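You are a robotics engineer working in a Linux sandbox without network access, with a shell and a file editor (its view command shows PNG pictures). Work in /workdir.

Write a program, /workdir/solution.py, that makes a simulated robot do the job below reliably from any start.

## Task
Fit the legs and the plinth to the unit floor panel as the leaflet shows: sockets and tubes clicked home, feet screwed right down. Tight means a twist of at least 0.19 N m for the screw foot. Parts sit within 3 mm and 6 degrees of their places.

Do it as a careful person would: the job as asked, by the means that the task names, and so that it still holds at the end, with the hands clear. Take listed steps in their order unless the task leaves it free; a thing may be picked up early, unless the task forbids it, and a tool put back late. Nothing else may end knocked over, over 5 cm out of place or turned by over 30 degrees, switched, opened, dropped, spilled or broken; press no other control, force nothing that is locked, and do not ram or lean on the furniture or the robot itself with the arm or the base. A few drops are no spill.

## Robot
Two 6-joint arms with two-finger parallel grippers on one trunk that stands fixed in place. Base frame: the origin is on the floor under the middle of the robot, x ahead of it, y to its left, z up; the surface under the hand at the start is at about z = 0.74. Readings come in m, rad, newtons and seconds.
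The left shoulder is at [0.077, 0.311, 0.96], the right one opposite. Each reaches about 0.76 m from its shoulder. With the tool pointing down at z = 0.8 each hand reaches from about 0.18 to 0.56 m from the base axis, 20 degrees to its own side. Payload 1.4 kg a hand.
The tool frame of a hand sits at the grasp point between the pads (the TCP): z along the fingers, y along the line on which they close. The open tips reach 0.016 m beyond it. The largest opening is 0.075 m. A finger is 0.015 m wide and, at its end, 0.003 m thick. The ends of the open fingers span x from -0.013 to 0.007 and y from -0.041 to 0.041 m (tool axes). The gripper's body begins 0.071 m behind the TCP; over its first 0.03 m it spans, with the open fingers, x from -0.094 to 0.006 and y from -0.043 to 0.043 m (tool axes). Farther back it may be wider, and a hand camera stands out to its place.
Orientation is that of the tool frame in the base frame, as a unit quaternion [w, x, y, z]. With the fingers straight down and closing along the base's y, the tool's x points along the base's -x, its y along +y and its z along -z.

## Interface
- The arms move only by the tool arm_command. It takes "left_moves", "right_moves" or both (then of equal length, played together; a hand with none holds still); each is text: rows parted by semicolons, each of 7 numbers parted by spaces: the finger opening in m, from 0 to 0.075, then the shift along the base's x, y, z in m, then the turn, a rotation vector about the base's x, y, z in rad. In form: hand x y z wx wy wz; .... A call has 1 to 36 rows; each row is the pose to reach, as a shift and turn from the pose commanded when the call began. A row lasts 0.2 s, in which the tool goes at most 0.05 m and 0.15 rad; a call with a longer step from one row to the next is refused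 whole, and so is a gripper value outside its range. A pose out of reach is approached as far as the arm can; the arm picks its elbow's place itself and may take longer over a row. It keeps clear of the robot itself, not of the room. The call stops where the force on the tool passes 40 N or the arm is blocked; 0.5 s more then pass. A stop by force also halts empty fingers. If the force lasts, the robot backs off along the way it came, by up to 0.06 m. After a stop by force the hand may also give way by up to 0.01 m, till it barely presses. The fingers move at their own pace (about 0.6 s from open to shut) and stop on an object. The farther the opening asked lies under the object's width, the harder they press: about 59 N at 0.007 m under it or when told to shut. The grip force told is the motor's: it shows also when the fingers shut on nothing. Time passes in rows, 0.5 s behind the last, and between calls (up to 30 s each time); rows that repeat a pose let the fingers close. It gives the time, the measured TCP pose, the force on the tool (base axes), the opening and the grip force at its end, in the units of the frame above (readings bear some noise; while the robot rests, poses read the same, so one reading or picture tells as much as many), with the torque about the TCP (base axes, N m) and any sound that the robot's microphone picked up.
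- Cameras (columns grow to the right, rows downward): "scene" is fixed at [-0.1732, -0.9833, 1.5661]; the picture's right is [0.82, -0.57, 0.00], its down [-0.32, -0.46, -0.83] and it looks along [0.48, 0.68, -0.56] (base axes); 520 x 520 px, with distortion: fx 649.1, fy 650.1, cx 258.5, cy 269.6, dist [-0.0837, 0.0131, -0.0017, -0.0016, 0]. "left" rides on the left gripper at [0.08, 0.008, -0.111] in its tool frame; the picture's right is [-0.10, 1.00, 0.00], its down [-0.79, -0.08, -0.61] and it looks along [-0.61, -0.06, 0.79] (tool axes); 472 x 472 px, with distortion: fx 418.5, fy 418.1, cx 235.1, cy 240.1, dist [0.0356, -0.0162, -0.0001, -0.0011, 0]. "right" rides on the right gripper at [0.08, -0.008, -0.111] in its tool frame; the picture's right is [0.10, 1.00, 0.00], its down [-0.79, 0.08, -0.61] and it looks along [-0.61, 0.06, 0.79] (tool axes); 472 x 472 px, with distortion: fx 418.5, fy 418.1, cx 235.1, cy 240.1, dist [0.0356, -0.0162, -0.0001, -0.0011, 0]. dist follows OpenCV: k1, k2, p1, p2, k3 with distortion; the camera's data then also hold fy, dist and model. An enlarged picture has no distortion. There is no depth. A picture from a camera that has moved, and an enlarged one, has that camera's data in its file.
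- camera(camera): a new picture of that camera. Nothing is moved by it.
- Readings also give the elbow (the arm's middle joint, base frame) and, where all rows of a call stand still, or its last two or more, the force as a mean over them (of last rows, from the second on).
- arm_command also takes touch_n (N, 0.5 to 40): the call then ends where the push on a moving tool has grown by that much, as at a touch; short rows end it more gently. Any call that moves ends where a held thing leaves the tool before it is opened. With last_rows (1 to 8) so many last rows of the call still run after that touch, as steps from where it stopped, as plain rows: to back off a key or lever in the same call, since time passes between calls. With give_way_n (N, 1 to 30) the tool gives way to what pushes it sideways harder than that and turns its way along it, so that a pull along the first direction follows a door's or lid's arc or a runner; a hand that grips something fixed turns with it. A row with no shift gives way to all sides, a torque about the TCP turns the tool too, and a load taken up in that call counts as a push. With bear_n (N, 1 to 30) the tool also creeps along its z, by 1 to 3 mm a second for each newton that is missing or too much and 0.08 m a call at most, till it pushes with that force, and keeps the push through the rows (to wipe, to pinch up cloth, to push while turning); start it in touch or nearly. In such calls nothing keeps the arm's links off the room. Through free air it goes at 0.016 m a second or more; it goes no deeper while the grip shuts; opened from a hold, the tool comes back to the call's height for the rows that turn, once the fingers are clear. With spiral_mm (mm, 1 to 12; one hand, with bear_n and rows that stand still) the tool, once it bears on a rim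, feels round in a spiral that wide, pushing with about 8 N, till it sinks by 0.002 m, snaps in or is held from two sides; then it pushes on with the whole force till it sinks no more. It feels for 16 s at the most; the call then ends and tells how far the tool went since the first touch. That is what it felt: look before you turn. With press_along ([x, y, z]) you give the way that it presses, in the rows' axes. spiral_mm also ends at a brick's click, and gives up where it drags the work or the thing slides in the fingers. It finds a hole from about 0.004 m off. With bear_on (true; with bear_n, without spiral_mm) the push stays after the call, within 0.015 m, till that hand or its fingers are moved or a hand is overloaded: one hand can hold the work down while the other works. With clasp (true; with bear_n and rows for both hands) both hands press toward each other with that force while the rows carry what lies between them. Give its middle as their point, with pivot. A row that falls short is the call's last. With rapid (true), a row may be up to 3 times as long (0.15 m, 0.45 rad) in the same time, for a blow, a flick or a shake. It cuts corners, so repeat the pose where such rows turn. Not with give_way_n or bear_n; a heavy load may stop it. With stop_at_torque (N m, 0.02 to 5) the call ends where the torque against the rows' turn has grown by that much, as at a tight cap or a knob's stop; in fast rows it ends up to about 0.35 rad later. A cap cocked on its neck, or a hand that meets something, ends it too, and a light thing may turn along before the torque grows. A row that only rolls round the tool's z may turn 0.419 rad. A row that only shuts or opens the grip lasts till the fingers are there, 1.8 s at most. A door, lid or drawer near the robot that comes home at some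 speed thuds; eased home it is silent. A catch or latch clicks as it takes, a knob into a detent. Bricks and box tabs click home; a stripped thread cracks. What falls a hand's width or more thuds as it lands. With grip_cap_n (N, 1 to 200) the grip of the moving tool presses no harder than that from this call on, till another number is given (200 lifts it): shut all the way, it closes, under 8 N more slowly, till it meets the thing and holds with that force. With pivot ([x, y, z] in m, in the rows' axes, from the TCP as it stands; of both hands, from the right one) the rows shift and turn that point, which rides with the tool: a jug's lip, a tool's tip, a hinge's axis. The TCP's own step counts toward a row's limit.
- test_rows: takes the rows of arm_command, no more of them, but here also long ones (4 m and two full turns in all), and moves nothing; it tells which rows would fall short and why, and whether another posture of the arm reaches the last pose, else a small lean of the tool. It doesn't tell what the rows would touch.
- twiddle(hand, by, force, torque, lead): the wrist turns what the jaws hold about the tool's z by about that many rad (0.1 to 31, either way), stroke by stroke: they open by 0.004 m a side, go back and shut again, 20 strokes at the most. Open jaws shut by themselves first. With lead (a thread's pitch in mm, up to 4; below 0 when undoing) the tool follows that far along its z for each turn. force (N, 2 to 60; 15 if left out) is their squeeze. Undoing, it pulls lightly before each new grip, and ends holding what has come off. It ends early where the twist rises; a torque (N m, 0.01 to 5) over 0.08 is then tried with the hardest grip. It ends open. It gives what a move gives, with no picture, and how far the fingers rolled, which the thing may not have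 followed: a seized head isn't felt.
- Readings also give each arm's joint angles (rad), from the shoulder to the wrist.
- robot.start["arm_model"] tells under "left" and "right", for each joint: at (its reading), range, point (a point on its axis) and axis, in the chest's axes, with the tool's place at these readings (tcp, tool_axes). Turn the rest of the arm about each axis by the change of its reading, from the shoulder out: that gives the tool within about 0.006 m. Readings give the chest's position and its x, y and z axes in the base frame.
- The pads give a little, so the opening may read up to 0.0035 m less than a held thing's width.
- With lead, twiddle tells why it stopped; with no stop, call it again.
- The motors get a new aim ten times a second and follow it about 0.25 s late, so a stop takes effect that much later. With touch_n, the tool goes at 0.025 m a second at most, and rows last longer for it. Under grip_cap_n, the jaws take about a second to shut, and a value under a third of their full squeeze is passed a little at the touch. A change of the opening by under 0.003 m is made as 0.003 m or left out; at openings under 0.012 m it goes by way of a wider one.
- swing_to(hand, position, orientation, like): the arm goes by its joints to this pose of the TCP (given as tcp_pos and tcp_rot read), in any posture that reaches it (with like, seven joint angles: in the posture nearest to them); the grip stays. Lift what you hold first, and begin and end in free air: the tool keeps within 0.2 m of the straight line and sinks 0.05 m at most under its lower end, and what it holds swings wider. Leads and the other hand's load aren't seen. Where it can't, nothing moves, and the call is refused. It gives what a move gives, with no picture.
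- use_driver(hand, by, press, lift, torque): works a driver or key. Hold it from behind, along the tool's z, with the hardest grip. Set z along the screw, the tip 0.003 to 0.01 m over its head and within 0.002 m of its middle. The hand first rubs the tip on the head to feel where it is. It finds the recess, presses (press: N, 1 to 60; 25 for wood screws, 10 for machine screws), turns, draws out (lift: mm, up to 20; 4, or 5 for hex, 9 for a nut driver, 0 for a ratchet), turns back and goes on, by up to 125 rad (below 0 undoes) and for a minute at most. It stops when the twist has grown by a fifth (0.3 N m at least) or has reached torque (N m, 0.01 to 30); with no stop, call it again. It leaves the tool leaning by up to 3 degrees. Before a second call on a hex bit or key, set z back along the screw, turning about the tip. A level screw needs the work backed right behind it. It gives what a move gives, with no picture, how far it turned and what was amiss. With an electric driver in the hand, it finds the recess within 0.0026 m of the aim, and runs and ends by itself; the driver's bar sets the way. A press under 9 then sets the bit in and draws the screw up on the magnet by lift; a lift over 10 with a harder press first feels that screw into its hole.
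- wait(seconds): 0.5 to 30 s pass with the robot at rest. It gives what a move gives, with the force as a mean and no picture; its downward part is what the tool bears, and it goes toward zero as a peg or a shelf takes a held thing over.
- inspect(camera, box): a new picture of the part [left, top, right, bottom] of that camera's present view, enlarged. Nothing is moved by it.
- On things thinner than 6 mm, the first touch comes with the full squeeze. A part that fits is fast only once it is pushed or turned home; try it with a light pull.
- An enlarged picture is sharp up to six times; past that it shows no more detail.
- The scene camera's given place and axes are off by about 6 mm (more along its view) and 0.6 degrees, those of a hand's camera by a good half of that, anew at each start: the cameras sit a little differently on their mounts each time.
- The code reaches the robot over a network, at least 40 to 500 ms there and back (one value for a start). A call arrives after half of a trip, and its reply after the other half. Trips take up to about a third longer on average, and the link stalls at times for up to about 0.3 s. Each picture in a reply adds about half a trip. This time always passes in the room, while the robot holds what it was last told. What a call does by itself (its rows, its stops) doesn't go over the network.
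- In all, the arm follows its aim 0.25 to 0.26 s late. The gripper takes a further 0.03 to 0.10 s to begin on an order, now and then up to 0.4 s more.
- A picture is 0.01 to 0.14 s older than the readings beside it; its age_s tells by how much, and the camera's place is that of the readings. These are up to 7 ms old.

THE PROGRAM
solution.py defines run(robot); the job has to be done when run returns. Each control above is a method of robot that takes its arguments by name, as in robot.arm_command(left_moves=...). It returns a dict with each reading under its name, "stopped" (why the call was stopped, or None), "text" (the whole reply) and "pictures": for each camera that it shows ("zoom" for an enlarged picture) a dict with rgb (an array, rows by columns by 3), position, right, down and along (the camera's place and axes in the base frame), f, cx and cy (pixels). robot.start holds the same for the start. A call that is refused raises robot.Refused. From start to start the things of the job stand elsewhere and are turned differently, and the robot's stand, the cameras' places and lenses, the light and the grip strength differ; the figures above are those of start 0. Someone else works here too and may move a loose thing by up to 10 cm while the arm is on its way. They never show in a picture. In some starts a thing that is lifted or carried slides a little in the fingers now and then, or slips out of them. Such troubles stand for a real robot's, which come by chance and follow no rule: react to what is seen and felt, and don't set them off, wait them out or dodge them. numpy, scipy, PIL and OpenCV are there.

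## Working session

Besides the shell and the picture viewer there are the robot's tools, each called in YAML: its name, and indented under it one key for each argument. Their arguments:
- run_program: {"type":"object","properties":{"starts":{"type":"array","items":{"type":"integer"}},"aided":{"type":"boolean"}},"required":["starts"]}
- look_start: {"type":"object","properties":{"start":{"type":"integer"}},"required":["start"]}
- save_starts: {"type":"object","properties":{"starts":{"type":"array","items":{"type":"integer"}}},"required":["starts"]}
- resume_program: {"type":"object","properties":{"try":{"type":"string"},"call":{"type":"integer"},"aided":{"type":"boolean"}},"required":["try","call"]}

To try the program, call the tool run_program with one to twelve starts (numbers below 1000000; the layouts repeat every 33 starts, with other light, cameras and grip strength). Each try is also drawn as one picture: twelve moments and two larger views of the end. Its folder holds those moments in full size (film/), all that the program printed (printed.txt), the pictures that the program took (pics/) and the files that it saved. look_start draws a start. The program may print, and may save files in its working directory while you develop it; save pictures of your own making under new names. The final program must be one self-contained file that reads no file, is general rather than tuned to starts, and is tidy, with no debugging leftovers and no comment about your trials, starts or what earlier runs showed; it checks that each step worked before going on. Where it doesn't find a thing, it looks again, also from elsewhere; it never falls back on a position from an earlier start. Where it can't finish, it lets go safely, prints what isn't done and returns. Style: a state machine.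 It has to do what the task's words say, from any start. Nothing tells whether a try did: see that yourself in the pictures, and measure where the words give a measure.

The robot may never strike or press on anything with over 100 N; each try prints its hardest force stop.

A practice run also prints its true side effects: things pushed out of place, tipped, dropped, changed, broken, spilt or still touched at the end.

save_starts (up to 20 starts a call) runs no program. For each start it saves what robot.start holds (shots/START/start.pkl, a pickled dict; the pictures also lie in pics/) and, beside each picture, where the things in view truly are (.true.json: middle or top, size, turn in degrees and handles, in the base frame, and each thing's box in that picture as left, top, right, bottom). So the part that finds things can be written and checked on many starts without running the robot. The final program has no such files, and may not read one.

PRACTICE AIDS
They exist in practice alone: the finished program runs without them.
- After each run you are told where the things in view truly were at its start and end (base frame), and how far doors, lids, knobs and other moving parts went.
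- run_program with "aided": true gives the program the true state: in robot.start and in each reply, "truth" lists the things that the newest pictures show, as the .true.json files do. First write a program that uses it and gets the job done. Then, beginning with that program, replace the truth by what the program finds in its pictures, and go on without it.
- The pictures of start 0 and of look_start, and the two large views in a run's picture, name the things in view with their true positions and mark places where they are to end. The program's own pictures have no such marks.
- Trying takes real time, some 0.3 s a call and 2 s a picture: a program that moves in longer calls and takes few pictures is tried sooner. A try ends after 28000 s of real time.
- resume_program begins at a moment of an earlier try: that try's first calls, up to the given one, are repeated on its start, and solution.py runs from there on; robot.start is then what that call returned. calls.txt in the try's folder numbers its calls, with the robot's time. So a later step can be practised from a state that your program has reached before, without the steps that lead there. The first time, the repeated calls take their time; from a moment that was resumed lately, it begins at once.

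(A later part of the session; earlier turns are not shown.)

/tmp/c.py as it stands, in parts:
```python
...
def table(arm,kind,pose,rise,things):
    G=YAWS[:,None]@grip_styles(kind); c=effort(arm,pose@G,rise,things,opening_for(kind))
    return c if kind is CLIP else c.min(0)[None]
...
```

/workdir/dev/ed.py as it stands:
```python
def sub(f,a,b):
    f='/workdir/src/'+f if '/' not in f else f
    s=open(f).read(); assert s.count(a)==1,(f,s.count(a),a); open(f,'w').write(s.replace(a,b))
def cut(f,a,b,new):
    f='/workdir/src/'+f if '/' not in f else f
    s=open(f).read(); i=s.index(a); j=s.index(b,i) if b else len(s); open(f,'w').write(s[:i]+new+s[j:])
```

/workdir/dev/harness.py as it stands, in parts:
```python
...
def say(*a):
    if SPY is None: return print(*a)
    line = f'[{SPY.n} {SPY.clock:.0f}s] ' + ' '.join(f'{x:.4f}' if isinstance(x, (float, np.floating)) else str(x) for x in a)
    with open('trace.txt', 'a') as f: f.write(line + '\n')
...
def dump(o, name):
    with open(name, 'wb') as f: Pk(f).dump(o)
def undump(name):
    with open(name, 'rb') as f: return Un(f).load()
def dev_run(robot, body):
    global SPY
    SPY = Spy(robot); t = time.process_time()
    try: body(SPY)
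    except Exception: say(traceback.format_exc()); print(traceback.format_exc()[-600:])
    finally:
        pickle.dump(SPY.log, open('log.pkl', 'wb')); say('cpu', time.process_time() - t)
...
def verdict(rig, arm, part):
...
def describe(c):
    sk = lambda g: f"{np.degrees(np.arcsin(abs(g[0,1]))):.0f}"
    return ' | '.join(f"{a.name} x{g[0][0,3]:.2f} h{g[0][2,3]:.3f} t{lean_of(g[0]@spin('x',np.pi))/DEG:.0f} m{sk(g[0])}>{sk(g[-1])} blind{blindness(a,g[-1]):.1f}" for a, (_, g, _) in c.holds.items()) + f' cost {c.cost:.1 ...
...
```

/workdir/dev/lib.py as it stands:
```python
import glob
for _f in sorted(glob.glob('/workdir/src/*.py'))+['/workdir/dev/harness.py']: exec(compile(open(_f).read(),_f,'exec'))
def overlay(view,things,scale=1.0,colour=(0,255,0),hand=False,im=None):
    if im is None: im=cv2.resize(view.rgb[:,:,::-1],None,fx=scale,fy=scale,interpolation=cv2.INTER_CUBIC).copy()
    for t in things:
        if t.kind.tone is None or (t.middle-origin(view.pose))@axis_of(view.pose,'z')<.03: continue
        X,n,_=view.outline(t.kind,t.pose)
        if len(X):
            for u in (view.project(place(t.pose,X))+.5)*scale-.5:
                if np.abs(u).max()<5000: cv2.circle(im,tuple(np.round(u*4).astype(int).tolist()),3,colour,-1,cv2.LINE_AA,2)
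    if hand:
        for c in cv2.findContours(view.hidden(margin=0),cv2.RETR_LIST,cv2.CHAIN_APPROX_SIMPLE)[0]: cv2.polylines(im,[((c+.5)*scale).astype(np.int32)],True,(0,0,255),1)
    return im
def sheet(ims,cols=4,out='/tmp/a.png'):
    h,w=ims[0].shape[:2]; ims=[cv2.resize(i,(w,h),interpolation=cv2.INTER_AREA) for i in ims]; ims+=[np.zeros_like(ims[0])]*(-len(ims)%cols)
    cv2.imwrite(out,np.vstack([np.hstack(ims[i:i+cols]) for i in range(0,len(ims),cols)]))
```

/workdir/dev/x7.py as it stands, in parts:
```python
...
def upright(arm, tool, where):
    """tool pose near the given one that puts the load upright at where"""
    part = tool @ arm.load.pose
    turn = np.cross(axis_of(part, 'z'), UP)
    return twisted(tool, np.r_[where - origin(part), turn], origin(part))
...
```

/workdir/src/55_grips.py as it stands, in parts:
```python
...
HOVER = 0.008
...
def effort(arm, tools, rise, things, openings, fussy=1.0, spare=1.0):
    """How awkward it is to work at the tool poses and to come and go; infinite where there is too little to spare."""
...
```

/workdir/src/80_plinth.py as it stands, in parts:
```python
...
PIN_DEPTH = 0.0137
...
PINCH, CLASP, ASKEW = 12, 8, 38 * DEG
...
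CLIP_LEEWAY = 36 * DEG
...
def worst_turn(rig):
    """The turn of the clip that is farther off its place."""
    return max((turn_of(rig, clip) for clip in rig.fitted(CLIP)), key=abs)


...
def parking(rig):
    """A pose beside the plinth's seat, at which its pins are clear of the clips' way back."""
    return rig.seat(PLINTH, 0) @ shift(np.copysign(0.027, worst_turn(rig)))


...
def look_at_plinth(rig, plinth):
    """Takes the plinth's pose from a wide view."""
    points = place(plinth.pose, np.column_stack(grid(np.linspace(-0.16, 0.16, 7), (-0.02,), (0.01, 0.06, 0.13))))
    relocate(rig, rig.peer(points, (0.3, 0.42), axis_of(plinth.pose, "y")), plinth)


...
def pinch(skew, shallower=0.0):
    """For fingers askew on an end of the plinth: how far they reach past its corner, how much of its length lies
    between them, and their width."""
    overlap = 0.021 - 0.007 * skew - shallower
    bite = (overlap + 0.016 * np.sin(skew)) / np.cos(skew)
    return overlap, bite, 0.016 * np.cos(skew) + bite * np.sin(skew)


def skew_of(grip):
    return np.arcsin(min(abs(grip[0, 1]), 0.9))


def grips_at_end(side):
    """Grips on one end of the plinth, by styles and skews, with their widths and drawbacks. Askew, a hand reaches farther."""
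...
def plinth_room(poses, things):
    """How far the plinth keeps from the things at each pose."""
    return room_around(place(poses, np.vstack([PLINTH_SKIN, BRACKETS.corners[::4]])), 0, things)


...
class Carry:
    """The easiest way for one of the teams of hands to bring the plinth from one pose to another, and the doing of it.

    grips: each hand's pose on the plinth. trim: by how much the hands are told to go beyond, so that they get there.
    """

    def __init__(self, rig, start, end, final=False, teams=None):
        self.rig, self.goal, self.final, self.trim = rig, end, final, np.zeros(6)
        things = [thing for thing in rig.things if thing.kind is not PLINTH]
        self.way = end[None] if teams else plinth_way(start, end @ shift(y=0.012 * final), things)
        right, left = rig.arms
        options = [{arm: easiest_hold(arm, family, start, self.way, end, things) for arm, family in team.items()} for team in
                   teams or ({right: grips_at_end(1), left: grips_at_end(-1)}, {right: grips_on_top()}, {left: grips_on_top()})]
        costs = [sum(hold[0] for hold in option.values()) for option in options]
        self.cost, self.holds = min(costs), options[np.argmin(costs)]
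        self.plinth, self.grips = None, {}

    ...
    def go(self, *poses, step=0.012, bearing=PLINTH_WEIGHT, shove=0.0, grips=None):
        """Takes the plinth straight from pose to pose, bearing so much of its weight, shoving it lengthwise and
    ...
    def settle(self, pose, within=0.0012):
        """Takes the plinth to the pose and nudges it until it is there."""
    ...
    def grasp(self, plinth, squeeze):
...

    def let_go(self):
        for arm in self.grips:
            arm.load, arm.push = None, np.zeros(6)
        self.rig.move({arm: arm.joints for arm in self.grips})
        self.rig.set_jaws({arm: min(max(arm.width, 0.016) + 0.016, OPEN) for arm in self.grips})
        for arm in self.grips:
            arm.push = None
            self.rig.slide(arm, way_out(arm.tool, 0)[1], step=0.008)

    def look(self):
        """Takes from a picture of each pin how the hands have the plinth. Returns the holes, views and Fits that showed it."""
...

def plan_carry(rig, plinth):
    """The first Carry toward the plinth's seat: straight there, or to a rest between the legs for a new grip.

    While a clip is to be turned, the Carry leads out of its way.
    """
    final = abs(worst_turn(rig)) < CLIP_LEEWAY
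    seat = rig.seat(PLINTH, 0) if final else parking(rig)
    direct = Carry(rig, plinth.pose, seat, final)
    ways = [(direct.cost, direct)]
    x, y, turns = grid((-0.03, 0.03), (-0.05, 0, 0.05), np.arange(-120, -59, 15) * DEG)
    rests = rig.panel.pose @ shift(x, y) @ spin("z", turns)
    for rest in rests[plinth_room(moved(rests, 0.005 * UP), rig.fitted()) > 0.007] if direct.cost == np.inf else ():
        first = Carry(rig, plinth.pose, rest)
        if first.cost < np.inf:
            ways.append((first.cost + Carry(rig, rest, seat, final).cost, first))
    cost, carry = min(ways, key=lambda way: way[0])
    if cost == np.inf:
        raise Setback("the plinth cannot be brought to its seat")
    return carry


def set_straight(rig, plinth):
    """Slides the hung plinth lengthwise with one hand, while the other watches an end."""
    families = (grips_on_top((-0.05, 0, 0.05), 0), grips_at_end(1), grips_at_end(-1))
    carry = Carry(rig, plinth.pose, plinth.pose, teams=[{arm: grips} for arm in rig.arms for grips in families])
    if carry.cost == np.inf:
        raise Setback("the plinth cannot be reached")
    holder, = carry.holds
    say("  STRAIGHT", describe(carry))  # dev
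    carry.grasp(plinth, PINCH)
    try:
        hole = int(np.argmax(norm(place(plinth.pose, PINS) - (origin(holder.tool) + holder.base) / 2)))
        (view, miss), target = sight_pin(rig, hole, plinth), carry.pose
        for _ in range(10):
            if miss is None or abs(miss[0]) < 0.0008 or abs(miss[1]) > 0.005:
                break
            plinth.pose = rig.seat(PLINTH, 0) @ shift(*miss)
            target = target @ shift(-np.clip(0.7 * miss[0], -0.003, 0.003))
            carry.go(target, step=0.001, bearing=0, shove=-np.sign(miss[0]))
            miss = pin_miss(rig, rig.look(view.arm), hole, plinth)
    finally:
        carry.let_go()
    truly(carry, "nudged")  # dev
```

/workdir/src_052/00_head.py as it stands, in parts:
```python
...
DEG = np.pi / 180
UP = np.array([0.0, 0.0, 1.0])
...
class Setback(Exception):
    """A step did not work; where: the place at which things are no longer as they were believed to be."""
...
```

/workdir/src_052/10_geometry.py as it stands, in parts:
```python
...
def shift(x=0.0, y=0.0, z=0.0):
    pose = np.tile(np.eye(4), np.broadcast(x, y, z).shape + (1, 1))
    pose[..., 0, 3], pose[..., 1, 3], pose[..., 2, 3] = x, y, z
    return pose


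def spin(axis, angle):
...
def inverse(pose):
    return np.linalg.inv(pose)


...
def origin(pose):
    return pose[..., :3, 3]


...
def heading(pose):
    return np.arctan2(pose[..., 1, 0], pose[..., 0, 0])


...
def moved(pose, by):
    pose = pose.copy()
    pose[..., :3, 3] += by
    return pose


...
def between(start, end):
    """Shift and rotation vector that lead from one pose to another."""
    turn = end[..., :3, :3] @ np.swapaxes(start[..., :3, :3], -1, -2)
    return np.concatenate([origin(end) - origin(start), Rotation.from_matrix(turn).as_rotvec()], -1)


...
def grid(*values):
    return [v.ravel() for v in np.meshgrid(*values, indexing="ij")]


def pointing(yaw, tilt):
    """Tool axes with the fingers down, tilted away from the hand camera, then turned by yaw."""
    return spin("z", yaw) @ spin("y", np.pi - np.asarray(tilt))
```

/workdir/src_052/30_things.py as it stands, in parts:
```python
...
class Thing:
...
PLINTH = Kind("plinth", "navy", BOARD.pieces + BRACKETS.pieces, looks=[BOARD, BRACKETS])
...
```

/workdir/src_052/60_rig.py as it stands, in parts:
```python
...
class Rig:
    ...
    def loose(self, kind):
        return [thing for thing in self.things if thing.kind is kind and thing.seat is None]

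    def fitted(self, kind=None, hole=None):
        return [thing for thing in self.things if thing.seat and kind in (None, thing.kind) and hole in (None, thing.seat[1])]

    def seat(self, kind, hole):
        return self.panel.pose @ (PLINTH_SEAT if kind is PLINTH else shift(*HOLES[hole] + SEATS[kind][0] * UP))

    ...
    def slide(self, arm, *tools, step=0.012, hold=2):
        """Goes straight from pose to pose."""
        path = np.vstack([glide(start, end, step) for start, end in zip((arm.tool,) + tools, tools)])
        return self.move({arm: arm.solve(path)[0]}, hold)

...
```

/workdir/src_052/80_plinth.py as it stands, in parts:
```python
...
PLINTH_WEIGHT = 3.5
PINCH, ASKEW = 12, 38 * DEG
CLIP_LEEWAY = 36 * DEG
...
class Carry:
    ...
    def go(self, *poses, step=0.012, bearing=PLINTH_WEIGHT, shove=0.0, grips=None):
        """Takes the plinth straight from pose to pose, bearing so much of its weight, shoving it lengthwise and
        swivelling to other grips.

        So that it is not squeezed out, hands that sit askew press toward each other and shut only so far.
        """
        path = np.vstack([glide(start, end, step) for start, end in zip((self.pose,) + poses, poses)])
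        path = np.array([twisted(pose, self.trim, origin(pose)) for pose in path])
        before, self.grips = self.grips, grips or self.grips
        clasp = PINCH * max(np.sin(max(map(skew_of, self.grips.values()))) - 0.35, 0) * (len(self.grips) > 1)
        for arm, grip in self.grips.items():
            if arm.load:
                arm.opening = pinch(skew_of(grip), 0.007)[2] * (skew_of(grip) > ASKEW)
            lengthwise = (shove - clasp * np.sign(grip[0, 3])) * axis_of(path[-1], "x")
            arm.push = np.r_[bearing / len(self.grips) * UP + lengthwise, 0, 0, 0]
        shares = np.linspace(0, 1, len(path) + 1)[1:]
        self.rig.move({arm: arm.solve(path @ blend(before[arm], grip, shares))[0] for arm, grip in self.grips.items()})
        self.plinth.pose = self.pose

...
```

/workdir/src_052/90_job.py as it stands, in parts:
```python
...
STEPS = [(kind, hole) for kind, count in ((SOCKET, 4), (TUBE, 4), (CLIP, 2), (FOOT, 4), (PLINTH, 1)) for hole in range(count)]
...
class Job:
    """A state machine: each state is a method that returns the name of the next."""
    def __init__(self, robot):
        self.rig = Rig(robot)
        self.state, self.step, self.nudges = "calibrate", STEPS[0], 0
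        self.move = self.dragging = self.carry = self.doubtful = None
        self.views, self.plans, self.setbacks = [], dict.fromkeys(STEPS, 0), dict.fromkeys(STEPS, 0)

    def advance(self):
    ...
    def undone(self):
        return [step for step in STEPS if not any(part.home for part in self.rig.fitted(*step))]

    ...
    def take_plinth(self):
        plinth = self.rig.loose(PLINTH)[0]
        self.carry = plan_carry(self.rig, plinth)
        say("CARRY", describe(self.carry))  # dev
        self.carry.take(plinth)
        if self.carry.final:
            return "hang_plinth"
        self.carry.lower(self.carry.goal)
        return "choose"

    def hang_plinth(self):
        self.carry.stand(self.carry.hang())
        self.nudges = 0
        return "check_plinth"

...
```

```bash
cd /workdir; cp src_052/80_plinth.py src/80_plinth.py; cat > dev/brk.py <<'E'
exec(open('/workdir/dev/lib.py').read())
def last_choose(d):
    cks=sorted(glob.glob(f'/workdir/runs/{d}/ck_*choose*'))
    for c in cks:
        job=undump(c)[0]
        if job.undone() and job.undone()[0][0] is PLINTH:
            [a.__dict__.setdefault("failures",[]) for a in job.rig.arms]; return job
if __name__=='__main__':
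  for d in sys.argv[1:]:
    rig=last_choose(d).rig; P=rig.loose(PLINTH)[0].pose; things=[t for t in rig.things if t.kind is not PLINTH]
    print(d,origin(P).round(3),round(heading(P)/DEG))
    for by in (0,0.02,0.04,0.06):
        Q=P@shift(y=-by); out=[]
        for arm in rig.arms:
            yaws,tilts=np.meshgrid(np.arange(-40,41,10),np.arange(40,90,5),indexing='ij')
            G=shift(-arm.side*0.105,-0.008,0.042)@pointing((90+yaws)*DEG,tilts*DEG)@shift(0.003,0,-0.014)
            c=effort(arm,Q@G,0.0,things,0.03,0,0.6)
            out.append({int(y):tilts[0][np.isfinite(r)].tolist()[::max(1,np.isfinite(r).sum()-1)] for y,r in zip(yaws[:,0],c) if np.isfinite(r).any()})
        cc=Carry(rig,Q,rig.seat(PLINTH,0),True)
        print('  ',by,*out,describe(cc) if cc.cost<np.inf else None,sep='\n       ')
E
python3 dev/brk.py 052_start130 052_start114 046_start91
```

```text
052_start130 [ 0.752 -0.063  0.745] -85
  
       0
       {-10: [55]}
       {}
       right x0.13 h0.086 t68 m55>25 blind0.2 | left x-0.14 h0.100 t72 m35>35 blind0.5 cost 11.6 z0.80 final
  
       0.02
       {-20: [50, 55], -10: [50, 55], 0: [50]}
       {-40: [55], -30: [55], -20: [55]}
       right x0.14 h0.100 t72 m45>30 blind0.3 | left x-0.14 h0.086 t68 m30>30 blind0.2 cost 8.8 z0.80 final
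  
       0.04
       {-30: [50, 55], -20: [45, 55]}
       {-40: [50, 55], -30: [50, 55]}
       right x0.14 h0.086 t68 m40>25 blind0.2 | left x-0.15 h0.086 t68 m25>25 blind0.2 cost 7.4 z0.80 final
  
       0.06
       {-40: [50, 55], -30: [45, 55], -20: [40]}
       {-40: [45, 55]}
       right x0.14 h0.100 t72 m35>35 blind0.3 | left x-0.15 h0.086 t68 m25>25 blind0.2 cost 6.6 z0.80 final
052_start114 [ 0.771 -0.093  0.74 ] -86
  
       0
       {}
       {}
       right x0.13 h0.098 t76 m60>30 blind0.5 | left x-0.14 h0.109 t84 m45>30 blind0.7 cost 16.2 z0.80 final
  
       0.02
       {-20: [55], 20: [55]}
       {}
       right x0.14 h0.098 t76 m50>30 blind0.5 | left x-0.14 h0.110 t80 m35>35 blind0.7 cost 12.2 z0.80 final
  
       0.04
       {-30: [55], -20: [50, 55], 20: [50, 55], 30: [50, 55], 40: [55]}
       {}
       right x0.14 h0.085 t72 m45>20 blind0.2 | left x-0.14 h0.098 t76 m30>30 blind0.7 cost 9.6 z0.80 final
  
       0.06
       {-40: [55], -30: [50, 55], -20: [45, 55], 20: [45, 55], 30: [45, 55], 40: [50, 55]}
       {-40: [55]}
       right x0.14 h0.110 t80 m35>35 blind0.7 | left x-0.15 h0.100 t72 m25>25 blind0.3 cost 8.0 z0.80 final
046_start91 [ 0.645 -0.162  0.746] -75
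  
       0
       {-10: [40, 55], 0: [40, 55], 10: [40, 55], 20: [40, 55], 30: [40, 55], 40: [40, 55]}
       {}
       right x0.14 h0.077 t64 m45>25 blind0.2 | left x-0.15 h0.069 t60 m5>5 blind0.0 cost 6.8 z0.80 final
  
       0.02
       {-20: [45, 55], -10: [40, 55], 0: [40, 55], 10: [40, 55], 20: [40, 55], 30: [40, 55], 40: [40, 55]}
       {0: [55]}
       right x0.14 h0.076 t68 m40>25 blind0.2 | left x-0.15 h0.089 t60 m0>0 blind0.0 cost 6.8 z0.80 final
  
       0.04
       {-20: [40, 45], -10: [40, 50], 0: [40, 55], 10: [40, 55], 20: [40, 55], 30: [40, 55], 40: [40, 55]}
       {0: [50, 55]}
       right x0.14 h0.069 t60 m40>25 blind0.2 | left x-0.15 h0.124 t40 m20>20 blind0.0 cost 7.6 z0.80 final
  
       0.06
       {-30: [40], -20: [40], -10: [40, 45], 0: [40, 55], 10: [40, 55], 20: [40, 55], 30: [40, 55], 40: [40, 55]}
       {-10: [45, 55], 0: [50, 55]}
       right x0.14 h0.069 t60 m40>25 blind0.2 | left x-0.15 h0.124 t40 m25>25 blind0.0 cost 8.1 z0.80 final
```

```bash
cd /workdir; for f in runs/04[3-9]*/trace.txt runs/05[0-2]*/trace.txt; do grep -H -A1 "left the tool" $f | grep -v "^--" | sed 's/; the commanded.*//; s/runs\///; s/.trace.txt//; s/! arm_command stopped in//' | cut -c1-110; done | head -70
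```

```text
046_start81:[843 1676s]    row 1 (left hand): the held thing left the tool
046_start81-[843 1676s]   clasped [(0.0488, array([  1., -10.,  -1.,  -3.,  -6., -13.])), (0.0381, array([ -2.
046_start81:[850 1690s]    row 5 (right hand): the held thing left the tool
046_start81-[850 1690s] SETBACK take_plinth a part slipped out of the left hand
046_start85:[754 1454s]    row 7 (right hand): the held thing left the tool
046_start85-[754 1454s] SETBACK set_down a part slipped out of the right hand
046_start93:[1255 2660s]    row 7 (left hand): the held thing left the tool
046_start93-[1255 2660s] SETBACK take_plinth a part slipped out of the left hand
046_start98:[151 277s]    row 5 (right hand): the held thing left the tool
046_start98-[151 277s] SETBACK insert a part slipped out of the right hand
049_start33:[920 1779s]    row 4 (right hand): the held thing left the tool
049_start33-[926 1788s]   leg 0 [-0.2 -1.4  0.7 -1.3  0.8 -0. ] 208 0.7000
049_start33:[960 1862s]    row 5 (right hand): the held thing left the tool
049_start33-[966 1872s]   leg 0 [-1.3 -0.9  1.4 -3.7 -0.1  0. ] 228 0.7200
049_start42:[417 759s]    row 3 (right hand): the held thing left the tool
049_start42-[417 759s] SETBACK take a part slipped out of the right hand 
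049_start42:[466 848s]    row 3 (right hand): the held thing left the tool
049_start42-[466 848s] SETBACK take a part slipped out of the right hand 
049_start43:[690 1511s]    row 19 (right hand): the held thing left the tool
049_start43-[690 1511s] SETBACK set_down a part slipped out of the right hand 
051_start51:[173 304s]    row 4 (left hand): the held thing left the tool
051_start51-[173 304s] SETBACK take a part slipped out of the left hand 
051_start53:[171 345s]    row 3 (left hand): the held thing left the tool
051_start53-[171 345s] SETBACK take a part slipped out of the left hand 
051_start53:[172 347s]    row 1 (left hand): the held thing left the tool
051_start53-[177 359s]   find_panel 2 [2.5 1.4 0.  0.  0.  1.3] [np.float64(0.77), np.float64(0.71)]
051_start55:[354 766s]    row 3 (right hand): the held thing left the tool
051_start55-[354 766s] SETBACK take a part slipped out of the right hand 
051_start64:[1295 2660s]    row 3 (right hand): the held thing left the tool
051_start64-[1295 2660s] SETBACK take a part slipped out of the right hand 
052_start114:[891 1830s]    row 4 (right hand): the held thing left the tool
052_start114-[891 1830s] SETBACK take_plinth a part slipped out of the right hand 
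052_start118:[124 203s]    row 1 (left hand): the held thing left the tool
052_start118-[124 203s] SETBACK take a part slipped out of the left hand 
052_start126:[126 222s]    row 6 (left hand): the held thing left the tool
052_start126-[126 222s] SETBACK take a part slipped out of the left hand 
052_start130:[786 1655s]    row 26 (right hand): the held thing left the tool
052_start130-[786 1655s] SETBACK set_down a part slipped out of the right hand 
052_start130:[1068 2353s]    row 4 (right hand): the held thing left the tool
052_start130-[1068 2353s]   carried [0.0281, 0.0296] [ -2.  -9.  -7. -72.  14.  53.]
052_start130:[1071 2359s]    row 7 (left hand): the held thing left the tool
052_start130-[1071 2359s] SETBACK take_plinth a part slipped out of the right hand 
```

```bash
cd /workdir; python3 - <<'E'
exec(open('/workdir/dev/ed.py').read())
f='src/80_plinth.py'
sub(f,'''PINCH, ASKEW = 12, 38 * DEG''','''PINCH, ASKEW, TOO_ASKEW = 12, 38 * DEG, 47 * DEG
SNUG = 0.007''')
sub(f,"arm.opening = pinch(skew_of(grip), 0.007)[2]","arm.opening = pinch(skew_of(grip), SNUG)[2]")
sub(f,'''    def let_go(self):
        for arm in self.grips:
            arm.load, arm.push = None, np.zeros(6)''','''    def slide(self, plinth):
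        """Draws the plinth along, bearing it without lifting it, and leaves it upright."""
        start = plinth.pose
        self.grasp(plinth, PINCH)
        self.go(moved(start, RISE * UP), moved(self.goal, RISE * UP), step=0.003)
        say("  slid", [(round(arm.width, 4), round(float(arm.opening), 4), round(skew_of(inverse(self.pose) @ arm.tool) / DEG), round(skew_of(self.grips[arm]) / DEG)) for arm in self.grips], (between(self.goal, self.pose) * 1e3).round(0))  # dev
        self.look()
        verdict(self.rig, self.rig.arms[0], Thing(PLINTH, self.pose))  # dev
        self.leave(start[2, 3])

    def leave(self, floor):
        """Stands the plinth where it is, and lets go."""
        rest = shift(*origin(self.pose)[:2], floor) @ spin("z", heading(self.pose))
        self.go(moved(rest, -0.003 * UP), step=0.004, bearing=0)
        say("  left", (between(rest, self.pose) * 1e3).round(0))  # dev
        self.plinth.pose = rest
        self.let_go()

    def let_go(self):
        for arm in self.grips:
            arm.load, arm.push = None, np.zeros(6)''')
sub(f,'''def plan_carry(rig, plinth):''','''RISE = 0.003


def plan_slide(rig, plinth):
    """A Carry by which both hands draw the plinth a little toward its seat."""
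    seat = rig.seat(PLINTH, 0)
    turn = np.clip(heading(inverse(plinth.pose) @ seat), -5 * DEG, 5 * DEG)
    nearer = plinth.pose @ shift(y=-0.04) @ spin("z", turn)
    return Carry(rig, plinth.pose, nearer, teams=[dict(zip(rig.arms, map(grips_at_end, (1, -1))))])


def plan_carry(rig, plinth):''')
f='src/90_job.py'
sub(f,'''        say("CARRY", describe(self.carry))  # dev
''','''        say("CARRY", describe(self.carry))  # dev
        if max(skew_of(grips[0]) for _, grips, _ in self.carry.holds.values()) > TOO_ASKEW and not self.slid:
            return "slide_plinth"
''')
sub(f,'''    def hang_plinth(self):''','''    def slide_plinth(self):
        plinth = self.rig.loose(PLINTH)[0]
        self.carry = plan_slide(self.rig, plinth)
        if self.carry.cost < np.inf:
            say("SLIDE", describe(self.carry))  # dev
            self.carry.slide(plinth)
        self.slid = True
        return "choose"

    def hang_plinth(self):''')
sub(f,'''self.state, self.step, self.nudges = "calibrate", STEPS[0], 0''','''self.state, self.step, self.nudges, self.slid = "calibrate", STEPS[0], 0, False''')
E
cat > dev/x53.py <<'E'
# plinth carry only, with virtual legs
START = int(os.path.basename(os.getcwd()).split('start')[1]) if 'start' in os.getcwd() else -1
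def body(robot):
    global SNUG, RISE
    job = Job(robot); rig = job.rig
    while job.state != 'choose': job.advance()
    k = (START // 33) % len(PARAMS); SNUG, RISE = PARAMS[k]; say('PARAMS', PARAMS[k])
    for kind, hole in STEPS[:-1]:
        t = Thing(kind, rig.seat(kind, hole)); t.seat, t.home = (kind, hole), True; rig.things.append(t)
    job.step = STEPS[-1]
    while job.state not in ('hang_plinth', 'done', 'survey'):
        if job.state == 'choose':
            look_at_plinth(rig, rig.loose(PLINTH)[0]); job.state = 'take_plinth'
            dump((job, robot.n), f'ck_{robot.n:04d}_choose.pkl')
        job.advance()
    say('RESULT', job.state)
    if job.state == 'hang_plinth':
        job.carry.settle(moved(job.carry.goal @ shift(y=0.012), (PIN_DEPTH + HOVER + 0.005) * UP), 0.003)
        job.carry.look(); verdict(rig, rig.arms[0], Thing(PLINTH, job.carry.pose))
        say('GRIPS', [(round(a.width, 4), origin(g).round(3), round(skew_of(g) / DEG)) for a, g in job.carry.grips.items()])
PARAMS = [(0.007, 0.003), (0.004, 0.003)]
def run(robot): dev_run(robot, body)
E
dev/build.sh x53.py; cat > /tmp/t.py <<'E'
import sys; sys.argv=sys.argv[:1]
exec(open('/workdir/dev/brk.py').read())
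for d in ('052_start130','052_start114','053_start15','053_start31'):
    rig=last_choose(d).rig; c=plan_slide(rig,rig.loose(PLINTH)[0]); print(d,describe(c) if c.cost<np.inf else None); c=Carry(rig,c.goal,rig.seat(PLINTH,0),True); print('    ',describe(c))
E
python3 /tmp/t.py
```

```text
052_start130 None
     right x0.14 h0.100 t72 m30>30 blind0.3 | left x-0.14 h0.100 t72 m30>30 blind0.5 cost 6.4 z0.80 final
052_start114 right x0.13 h0.100 t72 m60>60 blind0.5 | left x-0.13 h0.111 t76 m55>55 blind0.7 cost 16.5 z0.74 rest
     right x0.14 h0.085 t72 m35>20 blind0.2 | left x-0.14 h0.098 t76 m40>25 blind0.5 cost 10.3 z0.80 final
053_start15 right x0.13 h0.100 t72 m55>55 blind0.7 | left x-0.14 h0.113 t72 m50>50 blind0.7 cost 15.1 z0.74 rest
     right x0.14 h0.100 t72 m35>35 blind0.5 | left x-0.14 h0.101 t68 m45>30 blind0.3 cost 10.3 z0.80 final
053_start31 None
     right x0.14 h0.100 t72 m30>30 blind0.3 | left x-0.14 h0.100 t72 m30>30 blind0.3 cost 6.5 z0.80 final
```

```bash
cd /workdir; cat > /tmp/t.py <<'E'
import sys; ds=sys.argv[1:]; sys.argv=sys.argv[:1]
exec(open('/workdir/dev/brk.py').read())
import re
sh=lambda c: ' '.join(re.findall(r'h\S+ t\d+ m\d+>\d+|cost \S+',describe(c))) if c.cost<np.inf else None
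for d in ds:
    rig=last_choose(d).rig; P=rig.loose(PLINTH)[0].pose; print(d)
    for by in (0.02,0.03,0.04):
      for turn in (0,-4,-8):
        n=P@shift(y=-by)@spin('z',turn*DEG); c=Carry(rig,P,n,teams=[dict(zip(rig.arms, map(grips_at_end, (1, -1))))])
        print('  ',by,turn,sh(c),'||',sh(Carry(rig,n,rig.seat(PLINTH,0),True)))
E
python3 /tmp/t.py 052_start130 > /tmp/o1 & python3 /tmp/t.py 052_start114; wait; cat /tmp/o1
```

```text
052_start114
   0.02 0 h0.097 t80 m55>55 h0.111 t76 m55>55 cost 15.8 || h0.098 t76 m50>30 h0.110 t80 m35>35 cost 12.2
   0.02 -4 h0.100 t72 m60>60 h0.109 t84 m45>45 cost 14.7 || h0.085 t72 m45>20 h0.098 t76 m50>25 cost 13.0
   0.02 -8 h0.100 t72 m60>60 h0.109 t84 m50>50 cost 16.0 || h0.098 t76 m35>35 h0.110 t80 m55>30 cost 13.7
   0.03 0 h0.110 t80 m55>55 h0.111 t76 m55>55 cost 16.4 || h0.098 t76 m45>30 h0.110 t80 m30>30 cost 10.7
   0.03 -4 h0.100 t72 m60>60 h0.109 t84 m45>45 cost 15.1 || h0.085 t72 m40>20 h0.098 t76 m45>25 cost 11.8
   0.03 -8 h0.100 t72 m60>60 h0.109 t84 m45>45 cost 14.8 || h0.100 t72 m35>35 h0.109 t84 m45>30 cost 12.2
   0.04 0 h0.100 t72 m60>60 h0.111 t76 m55>55 cost 16.5 || h0.085 t72 m45>20 h0.098 t76 m30>30 cost 9.6
   0.04 -4 h0.100 t72 m60>60 h0.111 t76 m55>55 cost 16.5 || h0.098 t76 m35>35 h0.110 t80 m35>35 cost 10.2
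   0.04 -8 h0.100 t72 m60>60 h0.109 t84 m45>45 cost 14.7 || h0.098 t76 m30>30 h0.098 t76 m45>25 cost 9.7
052_start130
   0.02 0 h0.100 t72 m50>50 h0.100 t72 m35>35 cost 10.5 || h0.100 t72 m45>30 h0.086 t68 m30>30 cost 8.8
   0.02 -4 h0.100 t72 m50>50 h0.100 t72 m35>35 cost 10.6 || h0.086 t68 m40>25 h0.100 t72 m35>35 cost 9.4
   0.02 -8 None || h0.100 t72 m30>30 h0.100 t72 m45>25 cost 9.0
   0.03 0 h0.100 t72 m50>50 h0.100 t72 m35>35 cost 10.4 || h0.100 t72 m40>30 h0.086 t68 m25>25 cost 7.5
   0.03 -4 h0.115 t64 m60>60 h0.100 t72 m35>35 cost 13.5 || h0.100 t72 m35>35 h0.100 t72 m30>30 cost 7.5
   0.03 -8 None || h0.086 t68 m30>30 h0.100 t72 m40>25 cost 8.3
   0.04 0 h0.115 t64 m60>60 h0.100 t72 m35>35 cost 13.4 || h0.086 t68 m40>25 h0.086 t68 m25>25 cost 7.4
   0.04 -4 None || h0.100 t72 m30>30 h0.086 t68 m30>30 cost 6.0
   0.04 -8 None || h0.100 t72 m25>25 h0.100 t72 m35>35 cost 7.1
```

```bash
cd /workdir; python3 - <<'E'
exec(open('/workdir/dev/ed.py').read())
f='src/80_plinth.py'
cut(f,'def plan_slide','def set_straight','''def plan_carry(rig, plinth):
    """The first Carry toward the plinth's seat: straight there, to a rest between the legs for a new grip, or, where
    the hands would sit too askew to lift it, a little nearer along the table.

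    While a clip is to be turned, the Carry leads out of its way.
    """
    final = abs(worst_turn(rig)) < CLIP_LEEWAY
    seat = rig.seat(PLINTH, 0) if final else parking(rig)
    direct, firsts = Carry(rig, plinth.pose, seat, final), []
    if direct.cost == np.inf:
        x, y, turns = grid((-0.03, 0.03), (-0.05, 0, 0.05), np.arange(-120, -59, 15) * DEG)
        rests = rig.panel.pose @ shift(x, y) @ spin("z", turns)
        firsts = [Carry(rig, plinth.pose, rest) for rest in rests[plinth_room(moved(rests, 0.005 * UP), rig.fitted()) > 0.007]]
    elif max(skew_of(grips[0]) for _, grips, _ in direct.holds.values()) > TOO_ASKEW:
        both = dict(zip(rig.arms, (grips_at_end(1), grips_at_end(-1))))
        firsts = [Carry(rig, plinth.pose, plinth.pose @ shift(y=by) @ spin("z", turn * DEG), teams=[both])
                  for by, turn in itertools.product((-0.03, -0.04), (-6, 0, 6))]
    ways = [(first.cost + Carry(rig, first.goal, seat, final).cost, first) for first in firsts if first.cost < np.inf]
    cost, carry = min(ways + [(direct.cost + 30, direct)], key=lambda way: way[0])
    if cost == np.inf:
        raise Setback("the plinth cannot be brought to its seat")
    return carry


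''')
sub(f,'''        self.rig, self.goal, self.final, self.trim = rig, end, final, np.zeros(6)''','''        self.rig, self.goal, self.final, self.lifted, self.trim = rig, end, final, not teams, np.zeros(6)''')
sub(f,'''    grips: each hand's pose on the plinth. trim:''','''    Teams that are named slide it; otherwise it is lifted. grips: each hand's pose on the plinth.
    trim:''')
f='src/90_job.py'
sub(f,'''        if max(skew_of(grips[0]) for _, grips, _ in self.carry.holds.values()) > TOO_ASKEW and not self.slid:
            return "slide_plinth"
''','''        if not self.carry.lifted:
            self.carry.slide(plinth)
            return "choose"
''')
cut(f,'    def slide_plinth','    def hang_plinth','')
sub(f,'''self.state, self.step, self.nudges, self.slid = "calibrate", STEPS[0], 0, False''','''self.state, self.step, self.nudges = "calibrate", STEPS[0], 0''')
E
dev/build.sh x53.py; cat > /tmp/t.py <<'E'
import sys; sys.argv=sys.argv[:1]
exec(open('/workdir/dev/brk.py').read())
for d in ('053_start15','053_start31'):
    t=time.time(); rig=last_choose(d).rig; c=plan_carry(rig,rig.loose(PLINTH)[0]); print(d,describe(c),time.time()-t); c=Carry(rig,c.goal,rig.seat(PLINTH,0),True); print('    ',describe(c))
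E
python3 /tmp/t.py
```

```text
053_start15 right x0.14 h0.097 t80 m50>50 blind0.7 | left x-0.14 h0.113 t72 m50>50 blind0.7 cost 14.4 z0.74 rest 11.032034873962402
     right x0.14 h0.085 t72 m50>30 blind0.2 | left x-0.15 h0.101 t68 m20>20 blind0.3 cost 8.6 z0.80 final
053_start31 right x0.14 h0.100 t72 m50>50 blind0.3 | left x-0.14 h0.086 t68 m40>40 blind0.2 cost 9.6 z0.74 rest 7.056205987930298
     right x0.14 h0.086 t68 m50>25 blind0.2 | left x-0.15 h0.086 t68 m25>25 blind0.2 cost 8.6 z0.80 final
```

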